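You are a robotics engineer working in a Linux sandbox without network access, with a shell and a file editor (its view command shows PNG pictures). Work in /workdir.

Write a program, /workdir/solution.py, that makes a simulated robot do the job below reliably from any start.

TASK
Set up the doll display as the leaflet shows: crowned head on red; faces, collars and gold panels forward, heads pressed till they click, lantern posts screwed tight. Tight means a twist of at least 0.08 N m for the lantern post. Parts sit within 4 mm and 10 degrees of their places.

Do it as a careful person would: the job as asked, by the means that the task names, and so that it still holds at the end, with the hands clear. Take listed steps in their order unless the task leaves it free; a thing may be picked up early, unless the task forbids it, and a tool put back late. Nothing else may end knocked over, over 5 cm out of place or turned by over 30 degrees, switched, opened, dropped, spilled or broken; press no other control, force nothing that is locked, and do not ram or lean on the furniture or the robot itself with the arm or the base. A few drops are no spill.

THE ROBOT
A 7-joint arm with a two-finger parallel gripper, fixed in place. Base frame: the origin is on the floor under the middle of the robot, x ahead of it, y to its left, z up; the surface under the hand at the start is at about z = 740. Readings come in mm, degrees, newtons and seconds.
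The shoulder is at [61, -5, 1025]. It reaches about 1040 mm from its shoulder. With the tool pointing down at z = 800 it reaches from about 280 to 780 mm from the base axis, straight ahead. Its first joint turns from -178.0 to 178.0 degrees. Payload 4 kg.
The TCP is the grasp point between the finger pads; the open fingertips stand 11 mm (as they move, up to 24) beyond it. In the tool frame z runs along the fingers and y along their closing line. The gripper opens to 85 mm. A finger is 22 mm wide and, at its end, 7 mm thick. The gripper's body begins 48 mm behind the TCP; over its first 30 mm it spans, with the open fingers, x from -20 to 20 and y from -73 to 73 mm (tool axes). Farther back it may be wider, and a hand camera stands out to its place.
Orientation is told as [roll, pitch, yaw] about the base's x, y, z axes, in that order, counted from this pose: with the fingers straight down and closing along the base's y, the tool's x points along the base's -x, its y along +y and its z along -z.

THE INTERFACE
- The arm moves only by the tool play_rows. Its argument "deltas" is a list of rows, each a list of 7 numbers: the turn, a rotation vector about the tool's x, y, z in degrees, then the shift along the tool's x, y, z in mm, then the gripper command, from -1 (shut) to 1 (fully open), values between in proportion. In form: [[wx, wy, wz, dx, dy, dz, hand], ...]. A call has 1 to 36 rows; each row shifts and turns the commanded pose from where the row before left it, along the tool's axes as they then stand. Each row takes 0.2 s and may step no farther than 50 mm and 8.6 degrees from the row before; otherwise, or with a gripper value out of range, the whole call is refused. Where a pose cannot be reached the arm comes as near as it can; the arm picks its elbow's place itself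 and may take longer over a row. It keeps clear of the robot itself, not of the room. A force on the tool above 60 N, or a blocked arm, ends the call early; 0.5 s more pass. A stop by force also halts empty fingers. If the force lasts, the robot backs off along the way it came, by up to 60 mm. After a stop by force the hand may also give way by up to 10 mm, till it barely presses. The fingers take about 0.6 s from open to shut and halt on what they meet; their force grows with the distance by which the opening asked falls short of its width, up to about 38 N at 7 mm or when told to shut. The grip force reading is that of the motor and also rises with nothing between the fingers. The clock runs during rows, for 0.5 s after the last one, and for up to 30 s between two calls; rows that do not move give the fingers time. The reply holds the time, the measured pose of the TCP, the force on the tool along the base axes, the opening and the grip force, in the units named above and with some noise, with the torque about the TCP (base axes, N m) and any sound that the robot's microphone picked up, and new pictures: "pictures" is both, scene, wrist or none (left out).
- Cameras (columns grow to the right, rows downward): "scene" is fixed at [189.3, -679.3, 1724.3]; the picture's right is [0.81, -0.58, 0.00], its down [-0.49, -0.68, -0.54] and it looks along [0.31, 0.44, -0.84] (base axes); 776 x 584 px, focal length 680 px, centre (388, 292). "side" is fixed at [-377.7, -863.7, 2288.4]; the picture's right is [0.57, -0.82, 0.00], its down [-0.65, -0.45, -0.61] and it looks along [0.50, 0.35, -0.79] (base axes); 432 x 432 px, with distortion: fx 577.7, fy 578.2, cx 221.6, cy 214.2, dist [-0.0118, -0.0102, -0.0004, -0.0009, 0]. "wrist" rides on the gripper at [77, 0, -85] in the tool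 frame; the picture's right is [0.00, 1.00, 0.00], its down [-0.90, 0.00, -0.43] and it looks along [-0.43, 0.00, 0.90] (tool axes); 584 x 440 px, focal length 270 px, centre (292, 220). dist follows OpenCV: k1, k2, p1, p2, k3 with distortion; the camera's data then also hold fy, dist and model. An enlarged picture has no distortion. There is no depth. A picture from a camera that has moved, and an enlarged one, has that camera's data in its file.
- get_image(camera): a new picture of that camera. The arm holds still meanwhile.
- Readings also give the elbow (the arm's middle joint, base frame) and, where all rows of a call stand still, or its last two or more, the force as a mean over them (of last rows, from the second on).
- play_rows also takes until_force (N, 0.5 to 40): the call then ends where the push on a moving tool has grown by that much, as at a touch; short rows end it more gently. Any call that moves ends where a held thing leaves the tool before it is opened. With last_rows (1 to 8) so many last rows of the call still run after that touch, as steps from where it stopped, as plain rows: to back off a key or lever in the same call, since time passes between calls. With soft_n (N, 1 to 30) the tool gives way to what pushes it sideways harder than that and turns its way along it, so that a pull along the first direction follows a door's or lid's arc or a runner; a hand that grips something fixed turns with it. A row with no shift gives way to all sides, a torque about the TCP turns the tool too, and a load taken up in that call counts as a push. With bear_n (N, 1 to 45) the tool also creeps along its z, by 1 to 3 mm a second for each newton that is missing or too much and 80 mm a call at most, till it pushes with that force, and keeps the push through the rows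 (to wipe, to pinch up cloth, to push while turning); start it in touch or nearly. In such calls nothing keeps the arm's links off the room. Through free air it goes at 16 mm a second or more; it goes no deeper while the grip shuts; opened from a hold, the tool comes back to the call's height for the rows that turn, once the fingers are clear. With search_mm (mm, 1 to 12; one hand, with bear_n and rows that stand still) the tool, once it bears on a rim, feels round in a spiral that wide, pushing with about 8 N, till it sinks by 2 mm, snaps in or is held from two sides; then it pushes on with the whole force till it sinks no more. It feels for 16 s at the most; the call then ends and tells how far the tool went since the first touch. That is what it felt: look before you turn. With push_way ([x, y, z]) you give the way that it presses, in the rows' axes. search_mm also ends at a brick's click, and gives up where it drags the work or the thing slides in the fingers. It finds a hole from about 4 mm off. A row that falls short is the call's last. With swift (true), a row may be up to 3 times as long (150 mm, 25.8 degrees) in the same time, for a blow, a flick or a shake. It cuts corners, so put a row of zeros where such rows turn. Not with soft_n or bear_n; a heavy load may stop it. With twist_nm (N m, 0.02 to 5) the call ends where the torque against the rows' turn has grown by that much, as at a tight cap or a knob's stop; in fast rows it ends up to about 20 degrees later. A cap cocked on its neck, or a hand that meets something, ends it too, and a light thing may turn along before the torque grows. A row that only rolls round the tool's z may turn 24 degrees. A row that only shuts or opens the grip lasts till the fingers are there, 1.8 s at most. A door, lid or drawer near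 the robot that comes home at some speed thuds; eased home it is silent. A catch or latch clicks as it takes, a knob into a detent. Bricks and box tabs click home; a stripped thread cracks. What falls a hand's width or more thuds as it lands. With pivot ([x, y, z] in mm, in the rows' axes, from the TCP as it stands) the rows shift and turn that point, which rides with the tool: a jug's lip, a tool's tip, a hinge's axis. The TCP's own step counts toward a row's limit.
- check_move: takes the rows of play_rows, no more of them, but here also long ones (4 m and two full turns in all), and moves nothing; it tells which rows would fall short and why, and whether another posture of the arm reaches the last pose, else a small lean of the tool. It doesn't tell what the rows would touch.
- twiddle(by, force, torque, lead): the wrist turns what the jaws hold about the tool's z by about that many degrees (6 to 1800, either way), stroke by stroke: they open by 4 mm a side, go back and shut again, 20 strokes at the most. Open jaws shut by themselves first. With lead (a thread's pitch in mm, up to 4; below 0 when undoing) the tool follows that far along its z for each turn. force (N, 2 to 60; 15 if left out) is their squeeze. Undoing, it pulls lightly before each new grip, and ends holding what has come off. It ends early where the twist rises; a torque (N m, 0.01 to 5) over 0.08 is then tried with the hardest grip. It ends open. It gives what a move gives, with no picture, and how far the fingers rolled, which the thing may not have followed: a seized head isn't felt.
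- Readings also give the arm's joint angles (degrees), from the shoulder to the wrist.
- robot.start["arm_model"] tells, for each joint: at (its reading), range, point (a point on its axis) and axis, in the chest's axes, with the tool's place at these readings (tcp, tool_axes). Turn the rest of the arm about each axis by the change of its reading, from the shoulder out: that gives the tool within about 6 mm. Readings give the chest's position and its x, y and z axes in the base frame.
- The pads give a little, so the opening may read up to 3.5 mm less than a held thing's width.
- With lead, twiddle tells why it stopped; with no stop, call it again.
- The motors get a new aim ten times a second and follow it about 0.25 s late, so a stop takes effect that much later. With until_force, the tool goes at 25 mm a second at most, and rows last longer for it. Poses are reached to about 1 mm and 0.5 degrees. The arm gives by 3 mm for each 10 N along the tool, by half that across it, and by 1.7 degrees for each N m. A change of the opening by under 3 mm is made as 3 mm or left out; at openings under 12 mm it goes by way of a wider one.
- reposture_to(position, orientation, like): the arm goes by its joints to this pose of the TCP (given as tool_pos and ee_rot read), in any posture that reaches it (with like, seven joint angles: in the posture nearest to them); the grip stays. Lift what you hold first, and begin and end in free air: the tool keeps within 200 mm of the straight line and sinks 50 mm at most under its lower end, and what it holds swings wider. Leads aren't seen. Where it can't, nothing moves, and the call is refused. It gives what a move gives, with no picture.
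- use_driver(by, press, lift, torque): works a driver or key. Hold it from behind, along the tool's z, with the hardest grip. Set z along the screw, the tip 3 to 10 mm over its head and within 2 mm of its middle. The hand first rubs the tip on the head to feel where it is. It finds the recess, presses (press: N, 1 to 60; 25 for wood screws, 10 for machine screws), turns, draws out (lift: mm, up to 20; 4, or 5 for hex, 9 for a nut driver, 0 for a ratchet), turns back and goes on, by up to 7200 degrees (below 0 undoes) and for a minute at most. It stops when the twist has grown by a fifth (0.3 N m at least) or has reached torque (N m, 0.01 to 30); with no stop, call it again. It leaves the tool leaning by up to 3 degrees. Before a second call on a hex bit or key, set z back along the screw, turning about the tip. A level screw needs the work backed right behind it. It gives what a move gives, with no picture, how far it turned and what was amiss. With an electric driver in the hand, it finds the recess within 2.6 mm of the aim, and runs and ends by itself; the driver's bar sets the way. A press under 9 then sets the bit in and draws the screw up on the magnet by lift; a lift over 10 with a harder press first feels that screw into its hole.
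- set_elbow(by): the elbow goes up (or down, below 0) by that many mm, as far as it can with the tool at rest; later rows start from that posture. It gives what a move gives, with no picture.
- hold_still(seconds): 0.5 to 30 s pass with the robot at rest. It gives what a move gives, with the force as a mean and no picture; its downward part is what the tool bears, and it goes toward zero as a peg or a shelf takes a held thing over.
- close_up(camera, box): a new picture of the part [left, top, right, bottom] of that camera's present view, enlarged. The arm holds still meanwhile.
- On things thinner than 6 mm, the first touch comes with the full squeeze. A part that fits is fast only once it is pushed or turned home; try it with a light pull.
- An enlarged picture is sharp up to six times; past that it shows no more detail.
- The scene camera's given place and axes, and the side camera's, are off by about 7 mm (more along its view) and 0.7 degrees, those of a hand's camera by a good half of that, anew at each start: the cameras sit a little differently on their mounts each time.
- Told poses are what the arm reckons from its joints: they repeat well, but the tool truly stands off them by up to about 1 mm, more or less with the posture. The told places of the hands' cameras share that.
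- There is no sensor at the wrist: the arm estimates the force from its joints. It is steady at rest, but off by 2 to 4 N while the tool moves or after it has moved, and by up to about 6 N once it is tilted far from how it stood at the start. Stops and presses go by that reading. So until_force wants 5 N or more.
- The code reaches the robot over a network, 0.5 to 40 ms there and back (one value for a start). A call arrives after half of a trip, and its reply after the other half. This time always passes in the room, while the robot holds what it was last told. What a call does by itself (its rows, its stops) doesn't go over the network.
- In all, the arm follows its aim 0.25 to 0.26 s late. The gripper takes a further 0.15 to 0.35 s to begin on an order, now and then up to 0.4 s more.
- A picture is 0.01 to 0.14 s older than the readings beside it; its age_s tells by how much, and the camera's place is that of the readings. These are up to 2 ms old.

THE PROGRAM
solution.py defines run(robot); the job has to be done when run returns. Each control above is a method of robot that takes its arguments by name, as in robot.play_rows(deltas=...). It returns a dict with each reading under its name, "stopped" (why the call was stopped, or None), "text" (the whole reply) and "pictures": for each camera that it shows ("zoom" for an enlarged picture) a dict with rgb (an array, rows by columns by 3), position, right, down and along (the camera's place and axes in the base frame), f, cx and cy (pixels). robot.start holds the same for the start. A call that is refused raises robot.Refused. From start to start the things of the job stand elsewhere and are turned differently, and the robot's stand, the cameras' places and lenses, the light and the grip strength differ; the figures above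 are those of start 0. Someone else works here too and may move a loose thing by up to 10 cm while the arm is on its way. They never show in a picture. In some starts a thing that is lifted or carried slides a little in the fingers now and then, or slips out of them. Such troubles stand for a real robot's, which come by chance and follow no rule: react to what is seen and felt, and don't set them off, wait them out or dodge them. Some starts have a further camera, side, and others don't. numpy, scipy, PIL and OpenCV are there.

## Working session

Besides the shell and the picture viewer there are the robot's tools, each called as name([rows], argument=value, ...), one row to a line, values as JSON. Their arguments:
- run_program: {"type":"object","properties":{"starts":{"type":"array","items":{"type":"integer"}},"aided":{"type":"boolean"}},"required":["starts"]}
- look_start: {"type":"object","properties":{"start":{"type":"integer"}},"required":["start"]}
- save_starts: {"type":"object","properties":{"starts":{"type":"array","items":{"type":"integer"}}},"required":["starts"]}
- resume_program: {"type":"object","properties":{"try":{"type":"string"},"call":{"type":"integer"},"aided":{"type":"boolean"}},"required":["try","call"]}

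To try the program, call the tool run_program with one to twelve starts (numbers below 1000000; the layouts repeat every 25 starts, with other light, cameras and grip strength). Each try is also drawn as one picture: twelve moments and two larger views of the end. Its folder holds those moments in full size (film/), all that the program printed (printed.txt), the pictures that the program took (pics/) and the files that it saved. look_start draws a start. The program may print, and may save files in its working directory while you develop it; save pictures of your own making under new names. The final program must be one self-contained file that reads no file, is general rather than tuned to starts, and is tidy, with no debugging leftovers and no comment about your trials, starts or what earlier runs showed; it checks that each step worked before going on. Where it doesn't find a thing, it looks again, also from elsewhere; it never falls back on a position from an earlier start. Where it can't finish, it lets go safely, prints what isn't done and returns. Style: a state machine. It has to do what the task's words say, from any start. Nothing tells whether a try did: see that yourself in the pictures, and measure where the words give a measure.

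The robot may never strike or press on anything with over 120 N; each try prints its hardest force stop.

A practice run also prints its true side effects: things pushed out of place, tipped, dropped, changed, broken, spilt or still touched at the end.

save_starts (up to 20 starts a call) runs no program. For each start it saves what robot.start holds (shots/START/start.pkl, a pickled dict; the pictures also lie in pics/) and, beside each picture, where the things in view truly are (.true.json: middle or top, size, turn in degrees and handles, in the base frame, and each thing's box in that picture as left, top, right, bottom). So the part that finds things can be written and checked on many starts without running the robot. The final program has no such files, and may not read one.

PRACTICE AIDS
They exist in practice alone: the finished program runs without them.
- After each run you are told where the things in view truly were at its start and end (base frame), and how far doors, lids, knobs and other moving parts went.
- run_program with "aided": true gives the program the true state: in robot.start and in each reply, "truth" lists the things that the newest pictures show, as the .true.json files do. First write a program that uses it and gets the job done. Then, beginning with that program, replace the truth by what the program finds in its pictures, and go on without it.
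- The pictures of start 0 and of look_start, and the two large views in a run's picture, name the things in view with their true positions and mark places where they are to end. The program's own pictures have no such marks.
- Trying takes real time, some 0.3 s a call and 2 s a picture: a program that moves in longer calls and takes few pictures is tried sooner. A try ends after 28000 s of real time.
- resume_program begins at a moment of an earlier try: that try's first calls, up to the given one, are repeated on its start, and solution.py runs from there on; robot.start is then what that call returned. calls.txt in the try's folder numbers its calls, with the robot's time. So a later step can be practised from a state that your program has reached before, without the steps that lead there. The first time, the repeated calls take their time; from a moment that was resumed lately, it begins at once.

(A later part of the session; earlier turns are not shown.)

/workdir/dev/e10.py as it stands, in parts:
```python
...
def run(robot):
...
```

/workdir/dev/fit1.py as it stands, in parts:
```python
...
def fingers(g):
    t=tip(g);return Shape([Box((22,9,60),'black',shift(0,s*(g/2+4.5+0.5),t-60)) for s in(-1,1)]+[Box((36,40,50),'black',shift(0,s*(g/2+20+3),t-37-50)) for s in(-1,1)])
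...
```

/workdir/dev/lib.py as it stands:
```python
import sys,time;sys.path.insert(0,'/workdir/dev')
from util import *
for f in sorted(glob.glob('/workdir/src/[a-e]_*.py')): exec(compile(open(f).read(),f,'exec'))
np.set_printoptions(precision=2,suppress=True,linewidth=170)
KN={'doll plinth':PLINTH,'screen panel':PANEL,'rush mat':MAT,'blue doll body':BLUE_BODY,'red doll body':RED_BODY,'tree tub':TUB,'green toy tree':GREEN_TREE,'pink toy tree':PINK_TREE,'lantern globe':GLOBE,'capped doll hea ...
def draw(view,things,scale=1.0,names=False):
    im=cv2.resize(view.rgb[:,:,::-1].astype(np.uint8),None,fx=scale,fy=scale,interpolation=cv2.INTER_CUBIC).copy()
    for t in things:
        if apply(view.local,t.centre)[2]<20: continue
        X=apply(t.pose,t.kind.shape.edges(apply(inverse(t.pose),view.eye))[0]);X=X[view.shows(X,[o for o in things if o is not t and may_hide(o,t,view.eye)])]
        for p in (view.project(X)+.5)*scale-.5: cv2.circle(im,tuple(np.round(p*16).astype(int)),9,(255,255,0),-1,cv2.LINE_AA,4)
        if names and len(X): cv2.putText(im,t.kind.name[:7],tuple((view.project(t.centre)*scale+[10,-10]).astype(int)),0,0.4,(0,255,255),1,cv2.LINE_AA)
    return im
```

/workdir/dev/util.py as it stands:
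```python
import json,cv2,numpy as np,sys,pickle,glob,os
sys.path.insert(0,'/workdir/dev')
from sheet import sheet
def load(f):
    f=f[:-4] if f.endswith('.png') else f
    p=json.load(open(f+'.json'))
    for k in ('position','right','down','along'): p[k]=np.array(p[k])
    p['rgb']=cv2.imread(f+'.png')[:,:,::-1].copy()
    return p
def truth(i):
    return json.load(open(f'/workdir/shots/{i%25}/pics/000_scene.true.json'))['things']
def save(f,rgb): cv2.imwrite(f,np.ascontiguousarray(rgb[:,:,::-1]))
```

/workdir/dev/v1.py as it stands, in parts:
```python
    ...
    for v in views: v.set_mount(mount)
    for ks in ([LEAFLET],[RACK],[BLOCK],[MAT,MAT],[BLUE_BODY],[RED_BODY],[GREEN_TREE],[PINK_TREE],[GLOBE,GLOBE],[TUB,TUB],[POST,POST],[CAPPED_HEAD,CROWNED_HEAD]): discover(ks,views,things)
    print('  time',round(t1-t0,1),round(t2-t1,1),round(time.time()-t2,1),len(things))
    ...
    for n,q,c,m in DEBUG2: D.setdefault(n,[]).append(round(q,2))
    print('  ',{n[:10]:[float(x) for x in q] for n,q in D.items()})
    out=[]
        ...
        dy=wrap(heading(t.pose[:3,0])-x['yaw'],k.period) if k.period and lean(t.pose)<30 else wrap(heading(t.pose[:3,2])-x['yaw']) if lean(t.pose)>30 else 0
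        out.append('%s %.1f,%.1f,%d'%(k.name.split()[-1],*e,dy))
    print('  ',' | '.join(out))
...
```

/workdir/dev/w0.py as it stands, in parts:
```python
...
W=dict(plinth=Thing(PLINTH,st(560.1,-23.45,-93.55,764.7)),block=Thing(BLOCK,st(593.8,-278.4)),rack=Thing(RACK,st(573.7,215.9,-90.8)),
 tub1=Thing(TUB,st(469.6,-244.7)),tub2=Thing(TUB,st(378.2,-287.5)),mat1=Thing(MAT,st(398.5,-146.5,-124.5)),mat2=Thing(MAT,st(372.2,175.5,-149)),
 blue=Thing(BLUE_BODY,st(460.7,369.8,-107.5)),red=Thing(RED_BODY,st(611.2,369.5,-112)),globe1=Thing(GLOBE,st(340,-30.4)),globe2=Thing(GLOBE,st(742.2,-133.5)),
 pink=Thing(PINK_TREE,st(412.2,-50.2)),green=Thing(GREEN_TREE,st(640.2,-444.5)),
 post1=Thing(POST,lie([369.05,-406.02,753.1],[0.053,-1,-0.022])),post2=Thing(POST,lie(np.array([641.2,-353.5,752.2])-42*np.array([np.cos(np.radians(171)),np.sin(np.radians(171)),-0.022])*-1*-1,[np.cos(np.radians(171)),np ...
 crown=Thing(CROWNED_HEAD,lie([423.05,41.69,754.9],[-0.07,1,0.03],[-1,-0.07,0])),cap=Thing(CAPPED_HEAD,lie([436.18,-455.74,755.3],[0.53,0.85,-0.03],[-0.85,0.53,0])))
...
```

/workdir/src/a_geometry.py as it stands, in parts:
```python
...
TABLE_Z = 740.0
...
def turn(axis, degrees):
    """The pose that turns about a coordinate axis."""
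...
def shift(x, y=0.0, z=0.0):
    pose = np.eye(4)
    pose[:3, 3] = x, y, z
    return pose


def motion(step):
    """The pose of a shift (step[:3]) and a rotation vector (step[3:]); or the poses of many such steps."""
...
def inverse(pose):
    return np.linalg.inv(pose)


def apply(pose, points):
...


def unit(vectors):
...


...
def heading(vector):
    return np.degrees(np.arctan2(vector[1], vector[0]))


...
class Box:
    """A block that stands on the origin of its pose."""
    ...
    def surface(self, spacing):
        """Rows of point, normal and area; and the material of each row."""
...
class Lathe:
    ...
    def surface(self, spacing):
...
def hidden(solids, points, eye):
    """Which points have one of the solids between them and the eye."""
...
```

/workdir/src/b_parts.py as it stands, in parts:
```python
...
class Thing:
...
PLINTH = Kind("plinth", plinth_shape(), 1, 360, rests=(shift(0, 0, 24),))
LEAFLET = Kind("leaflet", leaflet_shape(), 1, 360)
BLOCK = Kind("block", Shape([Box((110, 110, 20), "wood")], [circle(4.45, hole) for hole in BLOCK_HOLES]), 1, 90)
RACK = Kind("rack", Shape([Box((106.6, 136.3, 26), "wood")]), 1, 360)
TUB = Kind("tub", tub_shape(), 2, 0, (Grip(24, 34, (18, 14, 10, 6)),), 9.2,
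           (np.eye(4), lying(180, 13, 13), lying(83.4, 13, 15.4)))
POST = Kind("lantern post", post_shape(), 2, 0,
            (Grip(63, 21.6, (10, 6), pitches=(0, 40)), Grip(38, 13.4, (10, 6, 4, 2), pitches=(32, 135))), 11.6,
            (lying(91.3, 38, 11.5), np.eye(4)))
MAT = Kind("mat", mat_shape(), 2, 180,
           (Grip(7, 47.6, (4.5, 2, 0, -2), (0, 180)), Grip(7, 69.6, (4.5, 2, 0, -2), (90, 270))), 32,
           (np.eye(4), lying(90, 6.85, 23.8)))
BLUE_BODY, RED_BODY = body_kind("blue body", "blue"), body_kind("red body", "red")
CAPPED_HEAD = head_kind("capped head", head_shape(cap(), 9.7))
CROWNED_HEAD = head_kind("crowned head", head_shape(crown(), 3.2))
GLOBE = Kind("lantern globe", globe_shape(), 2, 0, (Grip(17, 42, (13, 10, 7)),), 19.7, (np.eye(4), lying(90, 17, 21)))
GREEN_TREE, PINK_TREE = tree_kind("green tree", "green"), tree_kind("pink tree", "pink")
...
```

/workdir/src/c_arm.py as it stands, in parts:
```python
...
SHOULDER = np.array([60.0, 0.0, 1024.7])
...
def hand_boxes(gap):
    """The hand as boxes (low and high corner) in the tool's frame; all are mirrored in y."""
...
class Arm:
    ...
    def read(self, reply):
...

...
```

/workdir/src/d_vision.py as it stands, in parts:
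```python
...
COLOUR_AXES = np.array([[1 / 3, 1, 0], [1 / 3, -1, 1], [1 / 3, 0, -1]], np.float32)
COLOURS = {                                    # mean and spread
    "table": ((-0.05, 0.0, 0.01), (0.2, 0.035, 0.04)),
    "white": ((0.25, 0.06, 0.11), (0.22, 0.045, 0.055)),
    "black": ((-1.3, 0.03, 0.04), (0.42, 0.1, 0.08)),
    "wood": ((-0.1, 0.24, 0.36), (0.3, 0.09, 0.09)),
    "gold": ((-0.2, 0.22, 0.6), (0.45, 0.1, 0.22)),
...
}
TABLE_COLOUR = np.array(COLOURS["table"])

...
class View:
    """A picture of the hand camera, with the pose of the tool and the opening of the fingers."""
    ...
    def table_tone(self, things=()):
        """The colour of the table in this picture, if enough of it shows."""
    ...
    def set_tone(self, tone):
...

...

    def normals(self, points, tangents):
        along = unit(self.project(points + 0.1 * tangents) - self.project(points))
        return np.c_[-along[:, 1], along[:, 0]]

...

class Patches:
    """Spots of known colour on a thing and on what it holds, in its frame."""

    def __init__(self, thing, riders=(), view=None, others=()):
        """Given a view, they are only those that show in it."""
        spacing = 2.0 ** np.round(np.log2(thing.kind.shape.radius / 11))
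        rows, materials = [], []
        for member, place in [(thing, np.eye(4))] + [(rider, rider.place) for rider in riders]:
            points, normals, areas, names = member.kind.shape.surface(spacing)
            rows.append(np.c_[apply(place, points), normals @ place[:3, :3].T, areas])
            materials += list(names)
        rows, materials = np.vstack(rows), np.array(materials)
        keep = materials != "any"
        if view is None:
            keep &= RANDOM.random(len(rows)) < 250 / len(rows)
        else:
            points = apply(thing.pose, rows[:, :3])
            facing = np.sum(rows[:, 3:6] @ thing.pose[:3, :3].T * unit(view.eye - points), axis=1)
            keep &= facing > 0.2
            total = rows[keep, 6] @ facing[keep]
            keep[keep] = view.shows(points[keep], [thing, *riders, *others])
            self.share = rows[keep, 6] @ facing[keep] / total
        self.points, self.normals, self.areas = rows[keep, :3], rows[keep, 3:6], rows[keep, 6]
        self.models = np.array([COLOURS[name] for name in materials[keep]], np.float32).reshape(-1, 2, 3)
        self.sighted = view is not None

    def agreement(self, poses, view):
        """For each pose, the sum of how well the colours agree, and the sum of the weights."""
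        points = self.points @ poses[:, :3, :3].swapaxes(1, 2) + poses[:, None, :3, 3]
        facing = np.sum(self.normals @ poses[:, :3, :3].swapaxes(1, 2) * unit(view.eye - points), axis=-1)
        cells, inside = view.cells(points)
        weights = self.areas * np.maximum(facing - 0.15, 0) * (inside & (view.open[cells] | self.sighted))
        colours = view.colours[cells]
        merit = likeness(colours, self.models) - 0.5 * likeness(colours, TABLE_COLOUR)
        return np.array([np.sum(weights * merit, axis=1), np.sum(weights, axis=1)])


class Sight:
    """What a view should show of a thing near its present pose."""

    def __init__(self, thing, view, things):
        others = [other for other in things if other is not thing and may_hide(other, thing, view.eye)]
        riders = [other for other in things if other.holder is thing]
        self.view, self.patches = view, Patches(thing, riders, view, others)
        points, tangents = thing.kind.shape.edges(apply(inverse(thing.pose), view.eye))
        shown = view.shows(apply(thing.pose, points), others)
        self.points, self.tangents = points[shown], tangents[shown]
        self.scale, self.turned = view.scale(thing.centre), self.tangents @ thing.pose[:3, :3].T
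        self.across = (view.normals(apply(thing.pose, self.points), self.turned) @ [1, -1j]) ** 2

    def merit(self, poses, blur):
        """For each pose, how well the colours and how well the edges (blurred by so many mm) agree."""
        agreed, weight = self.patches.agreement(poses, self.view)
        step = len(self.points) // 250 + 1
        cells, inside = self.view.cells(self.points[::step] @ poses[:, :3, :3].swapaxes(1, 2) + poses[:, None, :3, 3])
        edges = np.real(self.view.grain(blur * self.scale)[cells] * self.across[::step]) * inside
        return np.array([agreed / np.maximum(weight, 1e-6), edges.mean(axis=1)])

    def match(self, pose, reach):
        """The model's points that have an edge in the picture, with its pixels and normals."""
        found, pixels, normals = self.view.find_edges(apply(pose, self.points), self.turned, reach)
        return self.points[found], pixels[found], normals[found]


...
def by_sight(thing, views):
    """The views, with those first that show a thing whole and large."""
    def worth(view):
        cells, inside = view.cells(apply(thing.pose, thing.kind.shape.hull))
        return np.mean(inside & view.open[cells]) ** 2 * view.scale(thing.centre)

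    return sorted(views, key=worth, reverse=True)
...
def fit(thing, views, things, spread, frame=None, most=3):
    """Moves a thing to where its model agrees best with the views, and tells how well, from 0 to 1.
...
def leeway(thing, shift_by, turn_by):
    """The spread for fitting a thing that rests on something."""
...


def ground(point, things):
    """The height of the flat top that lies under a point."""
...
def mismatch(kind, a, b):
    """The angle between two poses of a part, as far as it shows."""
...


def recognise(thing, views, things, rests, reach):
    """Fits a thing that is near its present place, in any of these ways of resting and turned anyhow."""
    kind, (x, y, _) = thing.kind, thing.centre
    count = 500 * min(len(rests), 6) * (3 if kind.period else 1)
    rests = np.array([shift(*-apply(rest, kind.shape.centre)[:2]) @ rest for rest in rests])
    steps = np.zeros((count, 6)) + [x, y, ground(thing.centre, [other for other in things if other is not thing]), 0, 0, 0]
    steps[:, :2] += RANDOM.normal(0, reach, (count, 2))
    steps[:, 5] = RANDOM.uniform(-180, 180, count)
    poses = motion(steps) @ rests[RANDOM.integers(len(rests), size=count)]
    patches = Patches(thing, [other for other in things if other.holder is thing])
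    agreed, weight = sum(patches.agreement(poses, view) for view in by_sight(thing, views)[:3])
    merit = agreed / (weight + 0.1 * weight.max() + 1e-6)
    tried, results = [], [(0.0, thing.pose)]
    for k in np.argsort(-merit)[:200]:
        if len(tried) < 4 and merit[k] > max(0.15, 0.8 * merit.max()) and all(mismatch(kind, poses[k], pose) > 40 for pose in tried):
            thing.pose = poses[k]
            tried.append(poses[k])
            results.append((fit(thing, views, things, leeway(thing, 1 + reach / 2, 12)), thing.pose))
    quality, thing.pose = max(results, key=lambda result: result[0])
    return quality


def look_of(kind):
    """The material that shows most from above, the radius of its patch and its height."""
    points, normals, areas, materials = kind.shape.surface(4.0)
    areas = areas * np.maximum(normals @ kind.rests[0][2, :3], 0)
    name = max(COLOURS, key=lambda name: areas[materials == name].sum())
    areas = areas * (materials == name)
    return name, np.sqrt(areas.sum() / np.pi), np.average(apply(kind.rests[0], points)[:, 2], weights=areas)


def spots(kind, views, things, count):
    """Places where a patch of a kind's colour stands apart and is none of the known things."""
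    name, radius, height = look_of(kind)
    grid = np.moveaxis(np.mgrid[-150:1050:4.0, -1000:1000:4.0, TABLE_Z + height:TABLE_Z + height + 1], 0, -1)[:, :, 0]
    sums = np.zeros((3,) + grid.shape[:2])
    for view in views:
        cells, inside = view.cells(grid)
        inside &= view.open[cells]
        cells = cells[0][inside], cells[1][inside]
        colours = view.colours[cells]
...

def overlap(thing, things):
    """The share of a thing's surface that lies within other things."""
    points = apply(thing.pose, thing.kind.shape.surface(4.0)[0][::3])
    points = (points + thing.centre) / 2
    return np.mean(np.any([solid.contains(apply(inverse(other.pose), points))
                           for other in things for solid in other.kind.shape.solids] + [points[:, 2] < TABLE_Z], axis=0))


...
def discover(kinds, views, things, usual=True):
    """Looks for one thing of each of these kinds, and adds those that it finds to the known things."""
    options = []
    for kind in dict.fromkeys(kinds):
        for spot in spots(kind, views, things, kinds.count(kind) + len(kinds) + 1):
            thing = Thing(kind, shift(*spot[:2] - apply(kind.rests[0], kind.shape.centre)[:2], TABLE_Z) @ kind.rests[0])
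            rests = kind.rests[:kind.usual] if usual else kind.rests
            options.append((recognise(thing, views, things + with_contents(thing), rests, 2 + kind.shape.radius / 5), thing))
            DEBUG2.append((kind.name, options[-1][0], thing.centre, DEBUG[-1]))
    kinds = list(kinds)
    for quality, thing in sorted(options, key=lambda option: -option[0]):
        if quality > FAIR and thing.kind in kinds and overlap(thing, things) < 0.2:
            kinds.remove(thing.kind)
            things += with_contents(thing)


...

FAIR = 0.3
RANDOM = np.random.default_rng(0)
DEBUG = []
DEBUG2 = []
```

View /workdir/tmp/s3.png

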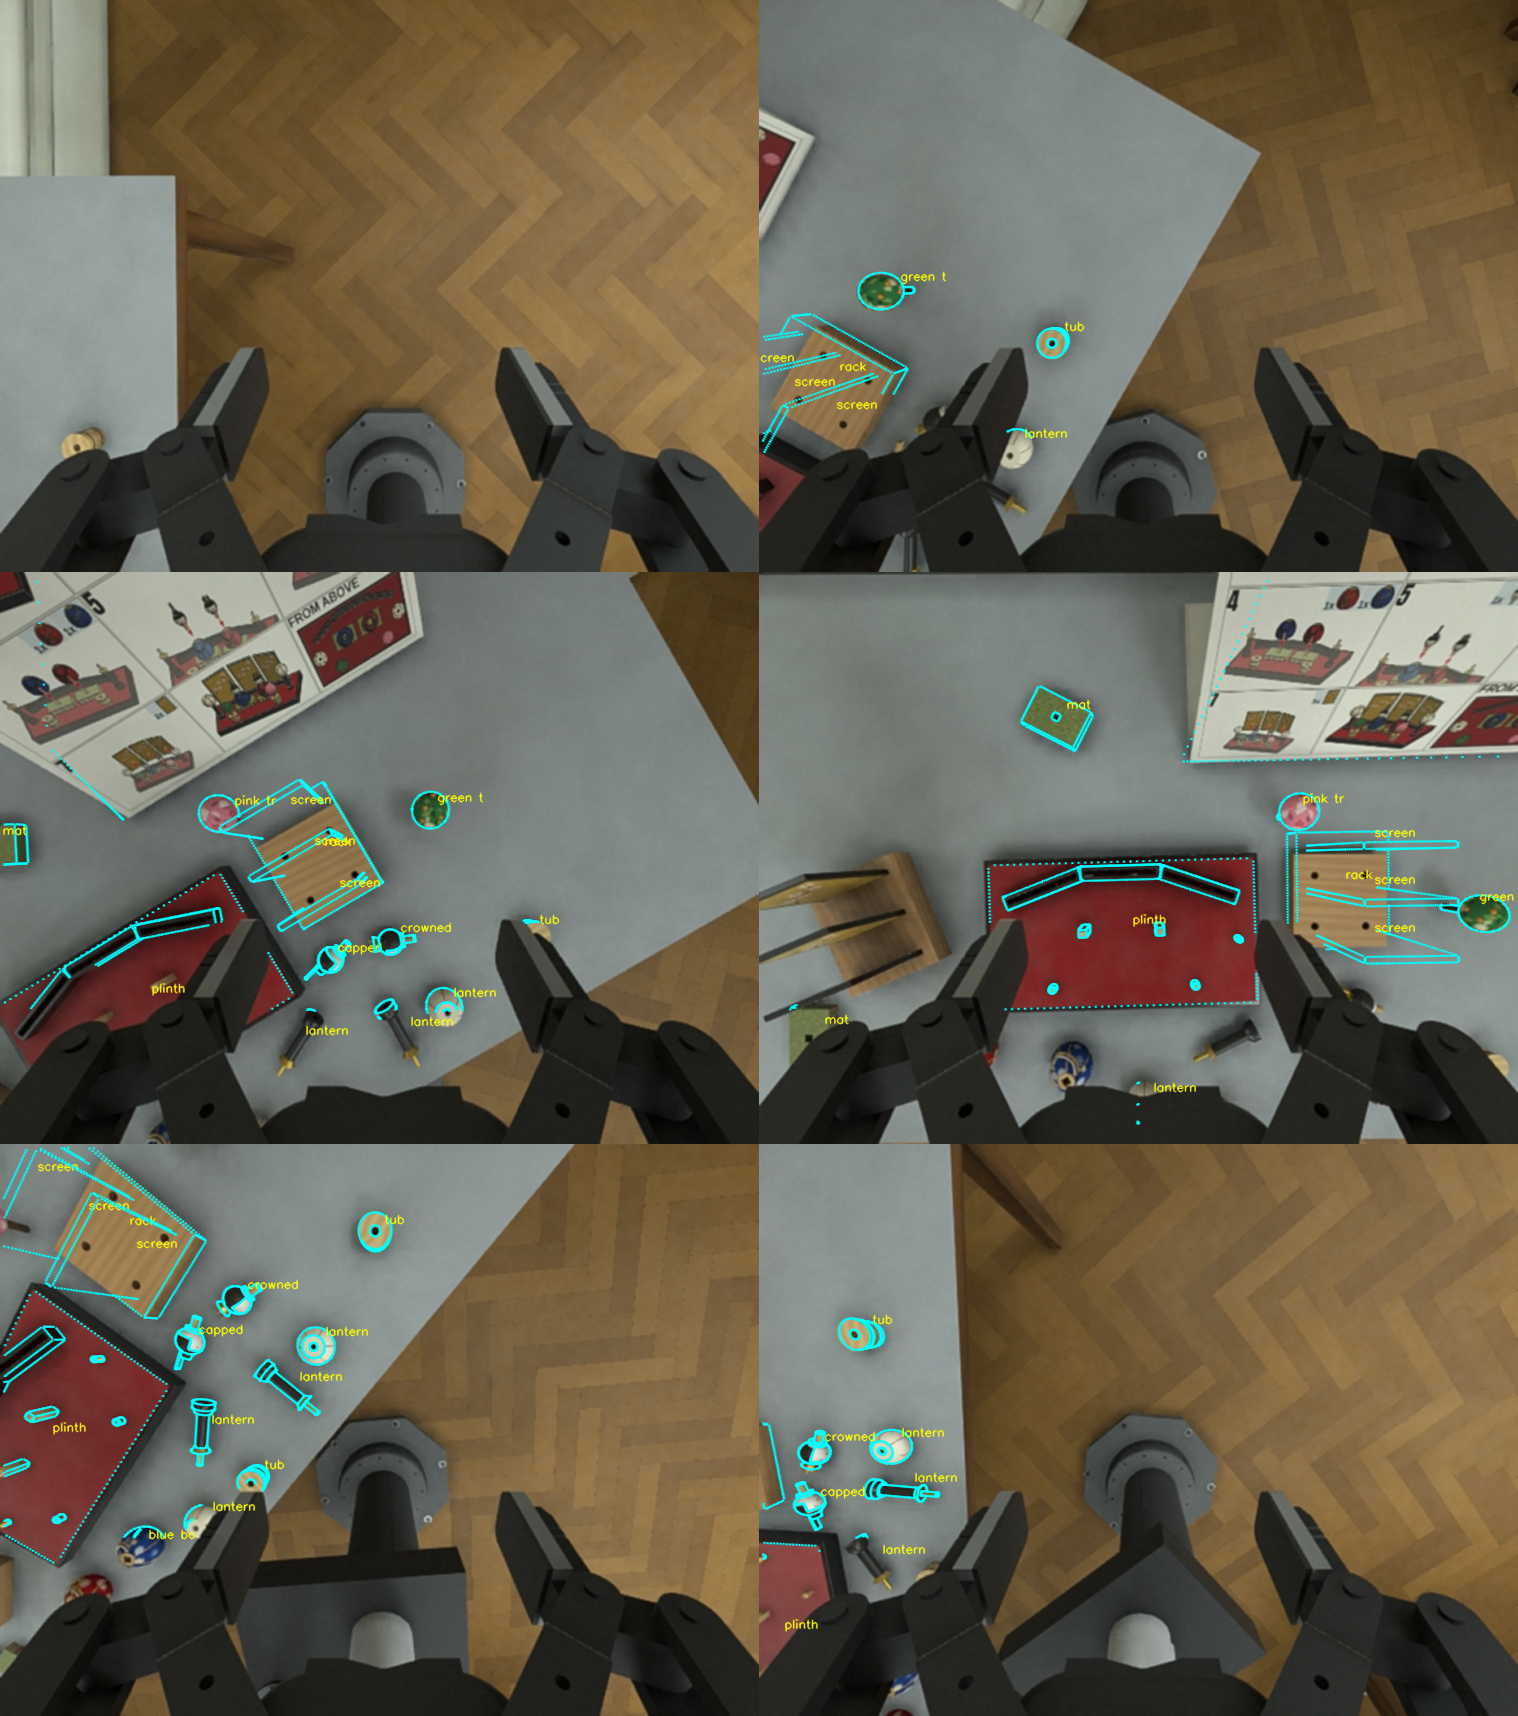

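View /workdir/tmp/s22.png

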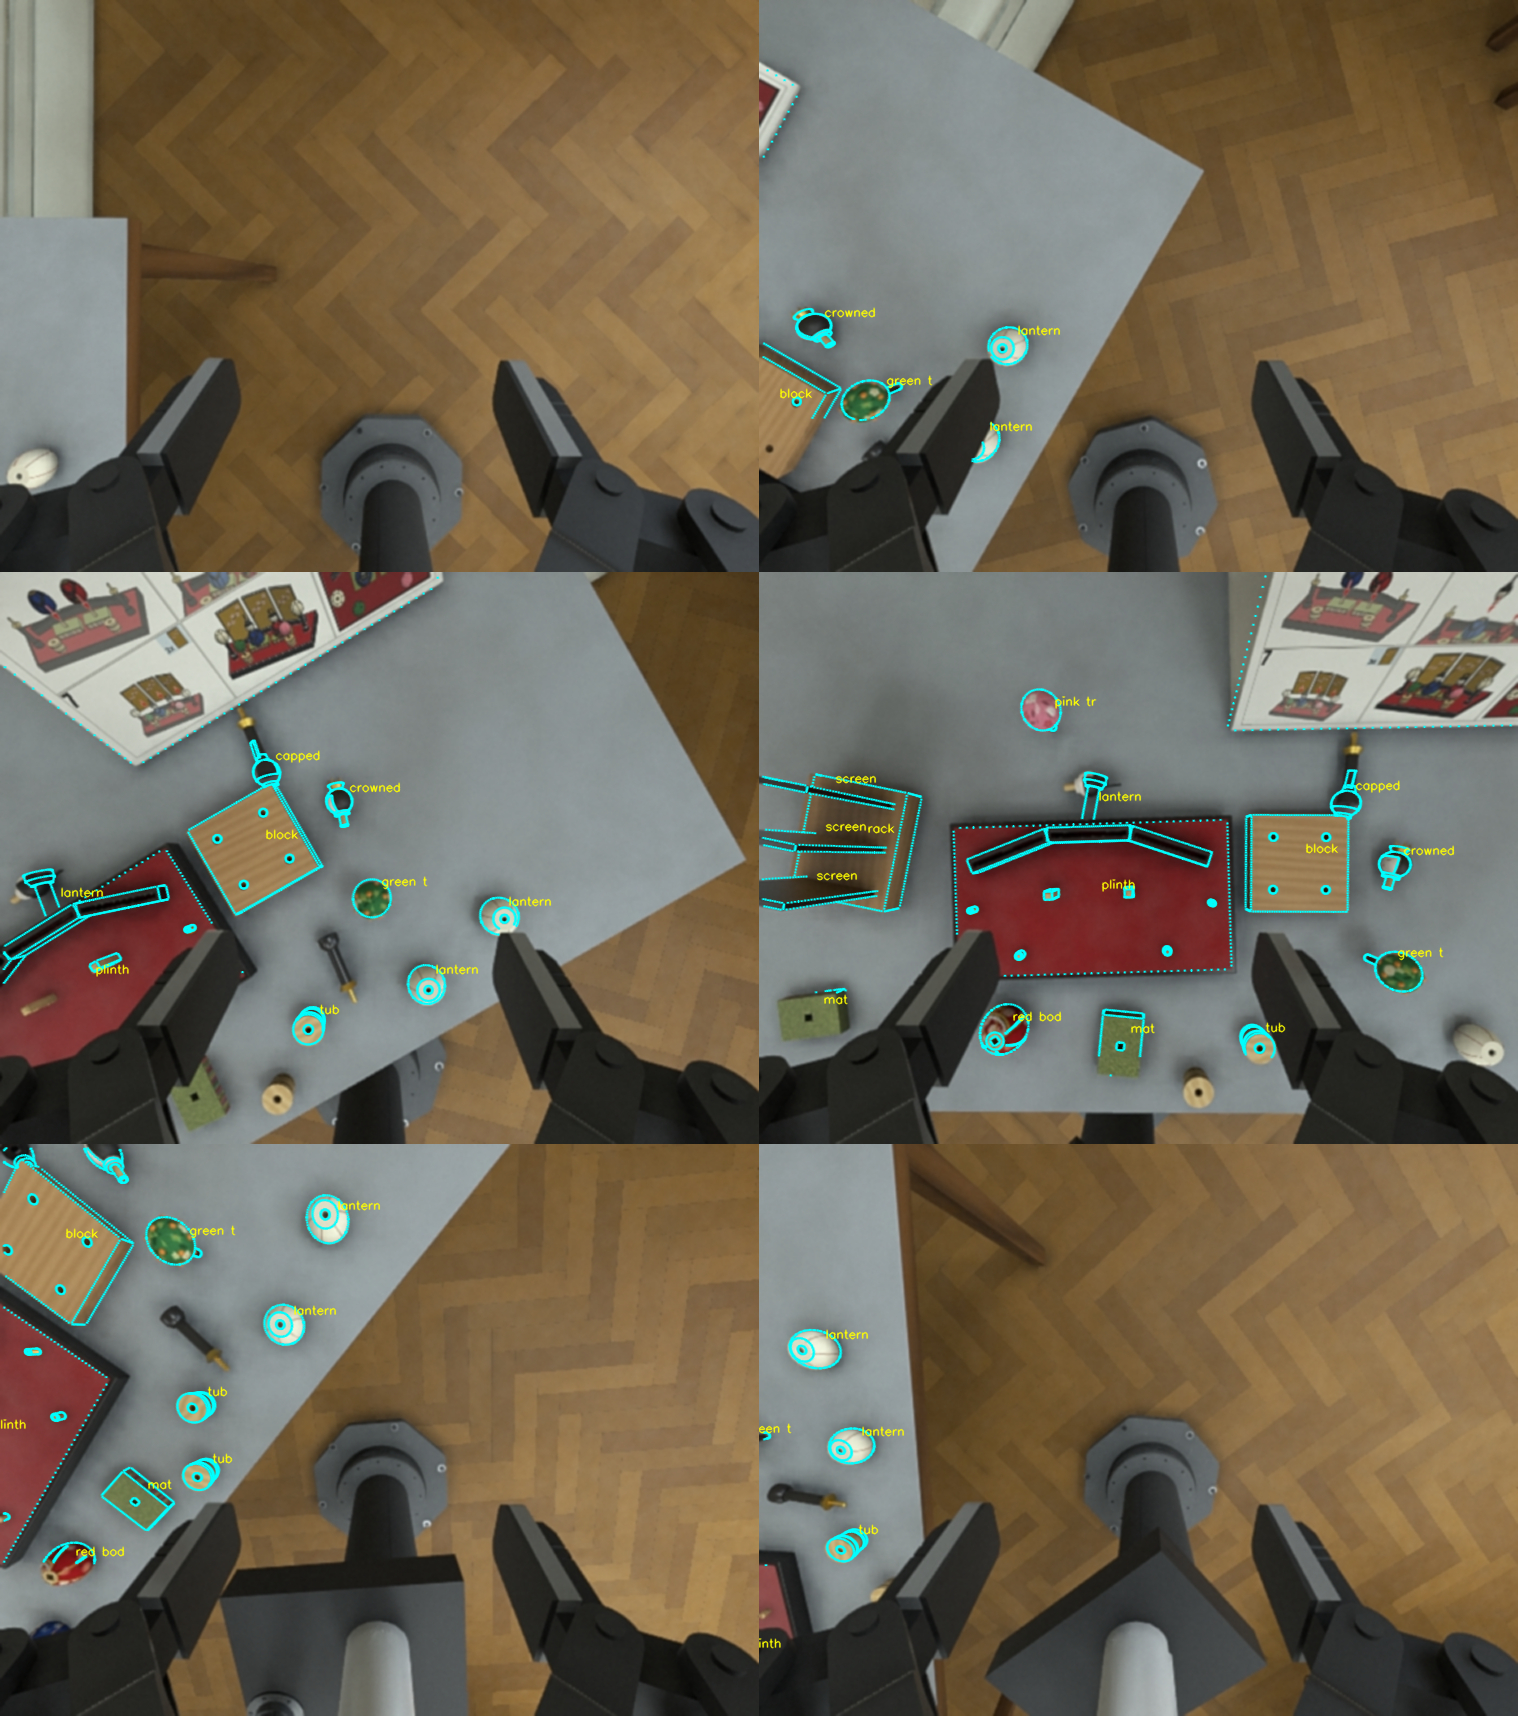

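```bash
cd /workdir && cat > dev/v2.py <<'E'
exec(open('/workdir/dev/lib.py').read())
KINDS={k.name:k for k in globals().values() if isinstance(k,Kind)} if 0 else None
def setup(i):
    L=pickle.load(open(f'/workdir/runs/018_start{i}/log.pkl','rb'));W,mount=pickle.load(open(f'/workdir/tmp/w{i}.pkl','rb'))
    views=[View(l['pic'],l['pose'],l['gap'],mount) for l in L]
    tones=[v.table_tone() for v in views];med=np.median([t for t in tones if t is not None],0)
    for v,t in zip(views,tones): v.set_tone(med if t is None else t)
    return views,[Thing(PLINTH,W[0][1])]
for i in (22,19,13):
    views,things=setup(i)
    x=[t for t in truth(i) if t['name']=='lantern post'][0];print(x)
    sp=spots(POST,views,things,8);print(sp.round())
    for dy in (0,):
        P=turn('z',x['yaw']+90+dy)@POST.rests[0];P=shift(*(x['centre']-apply(P,POST.shape.centre))[:2],740)@P
        t=Thing(POST,P);print(heading(P[:3,2]),fit(t,views,things,leeway(t,2,4)),DEBUG[-1],t.centre)
import cProfile
cProfile.run('discover([POST,POST],views,things);discover([CAPPED_HEAD,CROWNED_HEAD],views,things)','/tmp/p')
import pstats;pstats.Stats('/tmp/p').sort_stats('tottime').print_stats(14)
E
OMP_NUM_THREADS=1 python dev/v2.py | cut -c1-200
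```

```text
{'name': 'lantern post', 'centre': [511.0, 161.0, 752.0], 'size': [25.0, 25.0, 84.0], 'yaw': -142.0, 'tilt': 92, 'foot_top_z': [738.0, 765.0], 'box': [302, 383, 363, 406]}
[[526. 176. 758.]
 [518. 520. 758.]
 [718. 312. 758.]
 [702. 208. 758.]
 [438. 528. 758.]
 [518. 456. 758.]
 [386. 544. 758.]
 [482. 260. 758.]]
-142.0 0.5395367110425068 [0.82 0.35] [510.19 161.29 752.05]
{'name': 'lantern post', 'centre': [280.0, -480.0, 751.0], 'size': [25.0, 25.0, 84.0], 'yaw': 161.0, 'tilt': 91, 'foot_top_z': [736.0, 767.0], 'box': [502, 249, 529, 279]}
[[ 402. -656.  758.]
 [ 334. -576.  758.]
 [ 506. -388.  758.]
 [ 678. -292.  758.]
 [ 242. -188.  758.]
 [ 354. -728.  758.]
 [ 286. -504.  758.]
 [ 590. -292.  758.]]
161.0 0.0 [ 0.13 -0.04] [ 277.74 -479.55  751.41]
{'name': 'lantern post', 'centre': [475.0, -218.0, 752.0], 'size': [25.0, 25.0, 84.0], 'yaw': 62.0, 'tilt': 92, 'foot_top_z': [738.0, 765.0], 'box': [324, 393, 343, 446]}
[[ 478.  -68.  758.]
 [ 722. -324.  758.]
 [ 462. -244.  758.]
 [ 694.   80.  758.]
 [ 698.   -8.  758.]
 [ 522.   52.  758.]
 [ 518.  112.  758.]
 [ 686. -124.  758.]]
62.000000000000014 0.5505478667334462 [0.81 0.37] [ 474.3  -217.84  751.37]
Fri Dec 25 02:07:31 2026    /tmp/p

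         2276773 function calls in 26.057 seconds

   Ordered by: internal time
   List reduced from 279 to 14 due to restriction <14>

   ncalls  tottime  percall  cumtime  percall filename:lineno(function)
   110244    7.790    0.000    7.790    0.000 {method 'reduce' of 'numpy.ufunc' objects}
     1458    4.292    0.003   18.240    0.013 /workdir/src/d_vision.py:150(agreement)
     3048    2.911    0.001    5.517    0.002 /workdir/src/d_vision.py:25(likeness)
    11901    1.965    0.000    3.070    0.000 /workdir/src/d_vision.py:48(project)
    43336    1.603    0.000    1.615    0.000 /workdir/src/a_geometry.py:63(apply)
     5649    1.057    0.000    5.951    0.001 /workdir/src/d_vision.py:63(cells)
     2804    1.012    0.000    2.671    0.001 /workdir/src/a_geometry.py:220(hidden)
    12898    0.555    0.000    2.629    0.000 /workdir/src/a_geometry.py:67(unit)
     1419    0.373    0.000    7.746    0.005 /workdir/src/d_vision.py:174(merit)
     1284    0.220    0.000    0.942    0.001 /workdir/src/a_geometry.py:189(edges)
     2881    0.179    0.000    0.522    0.000 /workdir/src/a_geometry.py:162(contains)
      516    0.162    0.000    0.431    0.001 /workdir/src/d_vision.py:106(find_edges)
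     1548    0.160    0.000    0.160    0.000 {remap}
```

```bash
cd /workdir && python - <<'E'
import re
s=open('src/d_vision.py').read()
a=s.index('TABLE_COLOUR =');b=s.index('class Sight:')
new='''MATERIALS = list(COLOURS)
FAIR = 0.3                                     # the least quality of a fit that is believed
RANDOM = np.random.default_rng(0)


def likeness(colours, material):
    """From 0 to 1, how well colours (three planes) go with a material."""
    distance = sum(((plane - mean) / spread) ** 2 for plane, mean, spread in zip(colours, *COLOURS[material]))
    return 1 / (1 + (distance / 6) ** 2)


class View:
    """A picture of the hand camera, with the pose of the tool and the opening of the fingers."""

    def __init__(self, picture, tool, gap, mount):
        self.rgb = cv2.GaussianBlur(picture["rgb"].astype(np.float32), (0, 0), 0.7)
        self.focal, self.centre = picture["f"], np.array([picture["cx"], picture["cy"]]) - 0.5
        self.tool, self.grains = tool, {}
        self.set_mount(mount)
        self.fingers = [Box(high - low, "black", shift(*(low + high)[:2] / 2 * [1, side], low[2]))
                        for low, high in hand_boxes(gap)[:4] for side in (-1, 1)]
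        self.inside = np.pad(np.ones(np.subtract(self.rgb.shape[:2], 6), bool), 3).ravel()
        self.open = self.inside & ~self.covered([apply(tool @ box.pose, box.corners) for box in self.fingers])

    def set_mount(self, mount):
        self.pose = self.tool @ mount
        self.local, self.eye = inverse(self.pose), self.pose[:3, 3]

    def project(self, points, local=None):
        seen = apply(self.local if local is None else local, points)
        return self.centre + self.focal * seen[..., :2] / np.maximum(seen[..., 2:], 1)

    def scale(self, point):
        """Pixels for each mm at a point."""
        return self.focal / np.linalg.norm(point - self.eye)

    def covered(self, clouds):
        """The pixels within the hulls of these clouds of points."""
        mask = np.zeros(self.rgb.shape[:2], np.uint8)
        for cloud in clouds:
            cv2.fillConvexPoly(mask, cv2.convexHull(self.project(cloud).clip(-9000, 9000).astype(np.int32)), 1)
        return mask.ravel() > 0

    def cells(self, points, poses=np.eye(4)):
        """The pixels, counted row by row, of points at one pose or at many; on the border if they are outside."""
        frames = (self.local @ poses)[..., :3, :].astype(np.float32)
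        seen = frames.reshape(-1, 4) @ np.c_[points, np.ones(len(points))].T.astype(np.float32)
        x, y, z = np.moveaxis(seen.reshape(frames.shape[:-1] + (len(points),)), -2, 0)
        scale, (rows, columns) = np.float32(self.focal) / np.maximum(z, 1), self.rgb.shape[:2]
        u, v = (self.centre + 0.5).astype(np.float32)
        return (y * scale + v).clip(0, rows - 1).astype(np.int32) * columns + (x * scale + u).clip(0, columns - 1).astype(np.int32)

    def shows(self, points, things):
        """Which points are in the picture and hidden neither by the fingers nor by these things."""
        shown = self.inside[self.cells(points)]
        for solids, pose in [(self.fingers, self.tool)] + [(thing.kind.shape.solids, thing.pose) for thing in things]:
            local = inverse(pose)
            shown[shown] = ~hidden(solids, apply(local, points[shown]), apply(local, self.eye))
        return shown

    def table_tone(self, things=()):
        """The colour of the table in this picture, if enough of it shows."""
        x, y = np.mgrid[-900:900:7.0, -900:900:7.0].reshape(2, -1)
        near = (np.hypot(x, y) > 250) & (np.hypot(x, y) < 900)
        cells = self.cells(np.c_[x + SHOULDER[0], y, 0 * x + TABLE_Z][near])
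        bare = self.open & ~self.covered([apply(thing.pose, thing.kind.shape.hull) for thing in things])
        tones = self.rgb.reshape(-1, 3)[cells[bare[cells]]]
        grey = (np.ptp(np.log(tones + 8), axis=1) < 0.35) & (tones.mean(axis=1) > 50)
        return np.median(tones[grey], axis=0) if grey.sum() > max(40, 0.15 * len(tones)) else None

    def set_tone(self, tone):
        """Given the table's colour, rates each pixel, in per cent, as each material."""
        self.tone = tone
        self.colours = np.log((self.rgb / tone.astype(np.float32) + 0.06) / 1.06) @ COLOUR_AXES
        planes = self.colours.reshape(-1, 3).T.copy()
        self.ratings = np.array([100 * likeness(planes, material) for material in MATERIALS]).astype(np.int8)
        self.ratings[1:] -= self.ratings[0] // 2

    def grain(self, blur):
        """For each pixel, the direction across the edges near it (as a doubled angle) and how clear it is."""
        blur = 2.0 ** round(np.log2(np.clip(blur, 1, 16)))
        if blur not in self.grains:
            levels = cv2.GaussianBlur(self.colours * np.float32([1, 0.7, 0.7]), (0, 0), 0.5 * blur)
            dy, dx = (blur * np.gradient(levels, axis=k) for k in (0, 1))
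            xx, yy, xy = (cv2.GaussianBlur(np.einsum("ijk,ijk->ij", a, b), (0, 0), 0.7 * blur).ravel()
                          for a, b in ((dx, dx), (dy, dy), (dx, dy)))
            self.grains[blur] = self.inside * (xx - yy + 2j * xy) / (xx + yy + 0.06 ** 2)
        return self.grains[blur]

'''
c=s.index('    def normals(self');d=s.index('class Patches:')
new+=s[c:d]+'''class Patches:
    """Spots of known colour on a thing and on what it holds, in its frame."""

    def __init__(self, thing, riders=(), view=None, others=()):
        """Given a view, they are only those that show in it."""
        spacing = 2.0 ** np.round(np.log2(thing.kind.shape.radius / 11))
        rows, materials = [], []
        for member, place in [(thing, np.eye(4))] + [(rider, rider.place) for rider in riders]:
            points, normals, areas, names = member.kind.shape.surface(spacing)
            rows.append(np.c_[apply(place, points), normals @ place[:3, :3].T, areas])
            materials += list(names)
        rows, keep = np.vstack(rows), np.array(materials) != "any"
        if view is None:
            keep &= RANDOM.random(len(rows)) < 300 / len(rows)
        else:
            points = apply(thing.pose, rows[:, :3])
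            facing = np.sum(rows[:, 3:6] @ thing.pose[:3, :3].T * unit(view.eye - points), axis=1)
            keep &= facing > 0.2
            total = rows[keep, 6] @ facing[keep]
            keep[keep] = view.shows(points[keep], [thing, *riders, *others])
            self.share = rows[keep, 6] @ facing[keep] / total
        self.points, self.normals, self.areas = (rows[keep, k].astype(np.float32) for k in (np.s_[:3], np.s_[3:6], 6))
        self.materials = np.array([MATERIALS.index(name) for name in np.array(materials)[keep]], int)
        self.sighted = view is not None

    def agreement(self, poses, view):
        """For each pose, the sum of how well the colours agree, and the sum of the weights."""
        eyes = np.einsum("nji,nj->ni", poses[:, :3, :3], view.eye - poses[:, :3, 3]).astype(np.float32)
        facing = (eyes @ self.normals.T - np.sum(self.points * self.normals, axis=1)) / np.linalg.norm(eyes, axis=1)[:, None]
        cells = view.cells(self.points, poses)
        weights = np.maximum(facing - 0.15, 0) * (view.inside if self.sighted else view.open)[cells]
        return np.array([weights * view.ratings[self.materials, cells] @ self.areas / 100, weights @ self.areas])


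'''
s=s[:a]+new+s[b:]
s=s.replace('''        cells, inside = self.view.cells(self.points[::step] @ poses[:, :3, :3].swapaxes(1, 2) + poses[:, None, :3, 3])
        edges = np.real(self.view.grain(blur * self.scale)[cells] * self.across[::step]) * inside
''','''        edges = np.real(self.view.grain(blur * self.scale)[self.view.cells(self.points[::step], poses)] * self.across[::step])
''')
s=s.replace('''        cells, inside = view.cells(apply(thing.pose, thing.kind.shape.hull))
        return np.mean(inside & view.open[cells]) ** 2 * view.scale(thing.centre)
''','''        return np.mean(view.open[view.cells(thing.kind.shape.hull, thing.pose)]) ** 2 * view.scale(thing.centre)
''')
a=s.index('def recognise(');b=s.index('def overlap(')
s=s[:a]+'''def recognise(thing, views, things, rests, reach):
    """Fits a thing that is near its present place, in any of these ways of resting and turned anyhow."""
    kind, (x, y, _) = thing.kind, thing.centre
    patches, best_views = Patches(thing, [other for other in things if other.holder is thing]), by_sight(thing, views)[:3]
    rests = np.array([shift(*-apply(rest, kind.shape.centre)[:2]) @ rest for rest in rests])
    count, height = 3000, ground(thing.centre, [other for other in things if other is not thing])
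    steps, ways = np.tile([x, y, height, 0, 0, 0], (count, 1)), RANDOM.integers(len(rests), size=count)
    spread = np.array([reach, reach, 0, 0, 0, 360])
    for stage in range(3):
        steps = steps + RANDOM.normal(size=(count, 6)) * spread
        poses = motion(steps) @ rests[ways]
        agreed, weight = sum(patches.agreement(poses, view) for view in best_views)
        merit = agreed / (weight + 0.1 * weight.max() + 1e-6)
        order, count = np.argsort(-merit)[:150], 1500
        steps, ways = np.repeat(steps[order], 10, axis=0), np.repeat(ways[order], 10)
        spread = np.array([reach / 4, reach / 4, 0, 0, 0, 16]) / (1 + stage)
    tried, results = [], [(0.0, thing.pose)]
    for k in order[merit[order] > max(0.25, 0.85 * merit.max())]:
        if len(tried) < 4 and all(mismatch(kind, poses[k], pose) > 40 for pose in tried):
            thing.pose = poses[k]
            tried.append(poses[k])
            results.append((fit(thing, views, things, leeway(thing, 2 + kind.shape.radius / 16, 10)), thing.pose))
    quality, thing.pose = max(results, key=lambda result: result[0])
    return quality


def look_of(kind):
    """The material that shows most from above, the radius of its patch and its height."""
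    points, normals, areas, materials = kind.shape.surface(4.0)
    areas = areas * np.maximum(normals @ kind.rests[0][2, :3], 0)
    name = max(COLOURS, key=lambda name: areas[materials == name].sum())
    areas = areas * (materials == name)
    return name, np.sqrt(areas.sum() / np.pi), np.average(apply(kind.rests[0], points)[:, 2], weights=areas)


def spots(kind, views, things, count):
    """Places where a patch of a kind's colour stands apart and is none of the known things."""
    name, radius, height = look_of(kind)
    grid = np.moveaxis(np.mgrid[-150:1050:4.0, -1000:1000:4.0, TABLE_Z + height:TABLE_Z + height + 1], 0, -1)[:, :, 0]
    sums = np.zeros((3, grid.size // 3))
    for view in views:
        cells = view.cells(grid.reshape(-1, 3))
        shown = view.open[cells]
        cells = cells[shown]
        known = view.ratings[0, cells] / 100
        for thing in things:
            on = view.covered([apply(thing.pose, thing.kind.shape.hull)])[cells]
            known[on] = 1.0
        sums[:, shown] += [np.maximum(view.ratings[MATERIALS.index(name), cells] / 100, 0) * (1 - known), known, np.ones(len(known))]
    patch, known = (sums[:2] / np.maximum(sums[2], 1)).reshape(2, *grid.shape[:2])
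    inner, outer = 2 * radius / 4, 2 * (kind.shape.radius + 20) / 4
    response = ndimage.gaussian_filter(patch, inner / 4) * ndimage.uniform_filter(known, int(outer)) ** 2
    peaks = (response == ndimage.maximum_filter(response, int(outer / 2))) & (response > 0.01)
    return grid[peaks][np.argsort(-response[peaks])][:count]


'''+s[b:]
s=s.replace("rests, 2 + kind.shape.radius / 5), thing))","rests, 0.4 * kind.shape.radius), thing))")
s=s.replace('''FAIR = 0.3
RANDOM = np.random.default_rng(0)
DEBUG = []''','DEBUG = [0]')
s=s.replace("kinds.count(kind) + len(kinds) + 1","kinds.count(kind) + 4")
open('src/d_vision.py','w').write(s)
s=open('dev/v1.py').read()
s=s.replace("([LEAFLET],[RACK],[BLOCK],[MAT,MAT],[BLUE_BODY],[RED_BODY],[GREEN_TREE],[PINK_TREE],[GLOBE,GLOBE],[TUB,TUB],[POST,POST],[CAPPED_HEAD,CROWNED_HEAD])","([LEAFLET,RACK,BLOCK],[MAT,MAT,BLUE_BODY,RED_BODY,GREEN_TREE,PINK_TREE,GLOBE,GLOBE,TUB,TUB],[POST,POST,CAPPED_HEAD,CROWNED_HEAD])")
s=s.replace("[float(x) for x in q] for n,q in D.items()})","' '.join('%d'%(100*x) for x in q) for n,q in D.items()})")
s=s.replace("out.append('%s %.1f,%.1f,%d'%(k.name.split()[-1],*e,dy))","dy-=39*(k is CAPPED_HEAD)\n        if abs(e).max()>2 or abs(dy)>3: out.append('%s %.1f,%.1f,%d'%(k.name.split()[-1],*e,dy))")
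open('dev/v1.py','w').write(s)
E
cat > dev/both.sh <<'E'
cd /workdir; export OMP_NUM_THREADS=1 OPENBLAS_NUM_THREADS=1; python dev/v1.py 1 3 6 13 > tmp/o1.txt 2>&1 & python dev/v1.py 14 15 19 22 > tmp/o2.txt 2>&1; wait; cat tmp/o1.txt tmp/o2.txt | tr -d "'{}"
E
bash dev/both.sh
```

```text
1 cal [ 5.12 -1.7  -2.79 -0.13 -0.53 -0.27  1.84 -0.11  0.33  0.11] 9 0.2546113665875064 z 764.41
  time 0.9 1.1 14.2 21
   plinth: 75 0, leaflet: 52, rack: 50 16 61 0 44, block: 85 33 39 0 15, mat: 78 77 0 0 0 0, blue body: 56 0 0 0 0, red body: 62 0 0 0 0, green tree: 74 0 0 0 0, pink tree: 77 0, lantern gl: 69 65 18 20 26 0, tub: 81 77 27 41 31 10, lantern po: 56 0 59 20 30 16, capped hea: 31 60 0 49 34, crowned he: 27 47 26 63 32
   
3 cal [  0.22  -0.19 -10.79   0.19  -0.17  -0.09   2.2    4.27   2.22   0.47] 7 0.27475972434902235 z 766.37
  time 0.6 0.8 13.1 21
   plinth: 62 0, leaflet: 60, rack: 52 30 52 34 30, block: 84 34 38 27 33, mat: 71 77 0 0, blue body: 57 0 0 0 0, red body: 61 0 28 0 10, green tree: 69 28 22 0 0, pink tree: 71 0 0 0, lantern gl: 72 74 27 0 17 0, tub: 79 74 36 40 32 34, lantern po: 49 28 17 56 17 0, capped hea: 47 64 28 27 6, crowned he: 61 55 27 18 0
   body -0.0,-0.2,3
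6 cal [-1.65  3.97 -9.38 -0.16  0.26  0.21 -1.16 -0.89 -0.22  0.  ] 7 0.2661378402312179 z 763.58
  time 0.6 0.8 12.3 21
   plinth: 61 0, leaflet: 55 46, rack: 44 59 22 13 33, block: 84 36 84 6 32, mat: 77 69 0 0 0, blue body: 56 0 0 0 0, red body: 62 5 0 11 0, green tree: 70 30 21 0 0, pink tree: 75 0 0, lantern gl: 72 72 19 15 21 28, tub: 82 80 0 0 49 44, lantern po: 15 14 48 48 5 25, capped hea: 56 39 0 15 0, crowned he: 47 55 0 16 0
   body -1.4,-2.4,0
13 cal [-0.89  0.68 -0.52  0.2  -0.57 -0.27  0.7   4.9   1.82  0.04] 8 0.43435704046902107 z 765.97
  time 1.0 1.2 15.2 20
   plinth: 76 0, leaflet: 0, rack: 45 43 20 0 25, block: 82 0 32 12 21, mat: 68 74 0 0, blue body: 51 0 0 0 0, red body: 0 54 0 0 0, green tree: 71 19 22 21 0, pink tree: 73 0 0 0 11, lantern gl: 75 70 25 28 27 7, tub: 82 75 36 27 43 0, lantern po: 12 17 59 0 41 16, capped hea: 48 56 32 17 13, crowned he: 61 47 30 28 15
   panel -267.9,-325.1,7 | panel -317.9,-318.1,7 | panel -366.9,-311.1,7 | mat -2.2,0.5,0 | tub -2.3,-0.9,0 | tub -2.4,0.6,0
14 cal [-1.06  4.37 -7.1   0.5   0.26 -0.19  1.27  1.36  0.94  0.76] 6 0.3506853054679864 z 764.75
  time 1.4 1.0 12.4 21
   plinth: 63 14, leaflet: 56, rack: 50 59 24 22 21, block: 86 37 10 48 33, mat: 78 71 0 0 0, blue body: 52 0 0 0 0, red body: 61 0 0 0 0, green tree: 73 32 32 0 0, pink tree: 74 0, lantern gl: 74 74 21 13 26 14, tub: 77 79 40 33 0 0, lantern po: 21 15 53 52 0 0, capped hea: 48 64 35 30 0, crowned he: 65 56 18 0 32
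   
15 cal [-4.86 -0.47  6.   -0.14 -0.02 -0.04 -0.78  4.02 -0.02  0.19] 5 0.2888870893006865 z 764.39
  time 0.8 0.7 12.4 21
   plinth: 68 0, leaflet: 62 50, rack: 40 8 56 23 10, block: 78 34 35 32 0, mat: 76 76 0 0 0, blue body: 51 0 0 0 0, red body: 59 25 0 0 0, green tree: 71 12 0 0 0, pink tree: 74 0 0, lantern gl: 74 70 31 8 17 13, tub: 78 79 40 39 18 0, lantern po: 53 57 0 17 14 18, capped hea: 38 28 46 50 14, crowned he: 32 28 56 37 0
   
19 cal [ 1.19 -2.81  1.76 -0.46 -0.05 -0.04 -1.23 -0.53  0.1  -0.02] 8 0.2791220814750166 z 764.89
  time 1.2 0.8 10.7 21
   plinth: 76 76, leaflet: 0 67 0, rack: 52 17 60 0 0, block: 84 0 36 38 0, mat: 75 75 0 0 0, blue body: 47 0 0 0 0, red body: 0 63 0 0 0, green tree: 71 10 24 27 0, pink tree: 72 0 0 0, lantern gl: 71 71 4 0 13 12, tub: 78 76 0 0 38 31, lantern po: 59 28 0 0 31 0, capped hea: 47 55 51 8 46, crowned he: 40 66 39 21 40
   post 147.5,-174.5,-144
22 cal [ 4.63 -1.9   2.33  0.29 -0.2  -0.37  2.65  0.05  1.78  0.13] 7 0.29831186295657963 z 765.97
  time 0.8 0.8 15.7 21
   plinth: 66 0, leaflet: 59 0, rack: 53 21 57 25 30, block: 80 40 35 0 28, mat: 80 76 0 0, blue body: 56 0 0 0 0, red body: 57 0 24 0 28, green tree: 70 27 34 0 0, pink tree: 72 0 0, lantern gl: 71 71 22 0 0 20, tub: 77 75 26 46 20 0, lantern po: 33 65 54 14 24 0, capped hea: 56 38 41 21 28, crowned he: 44 38 56 17 5
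   
```

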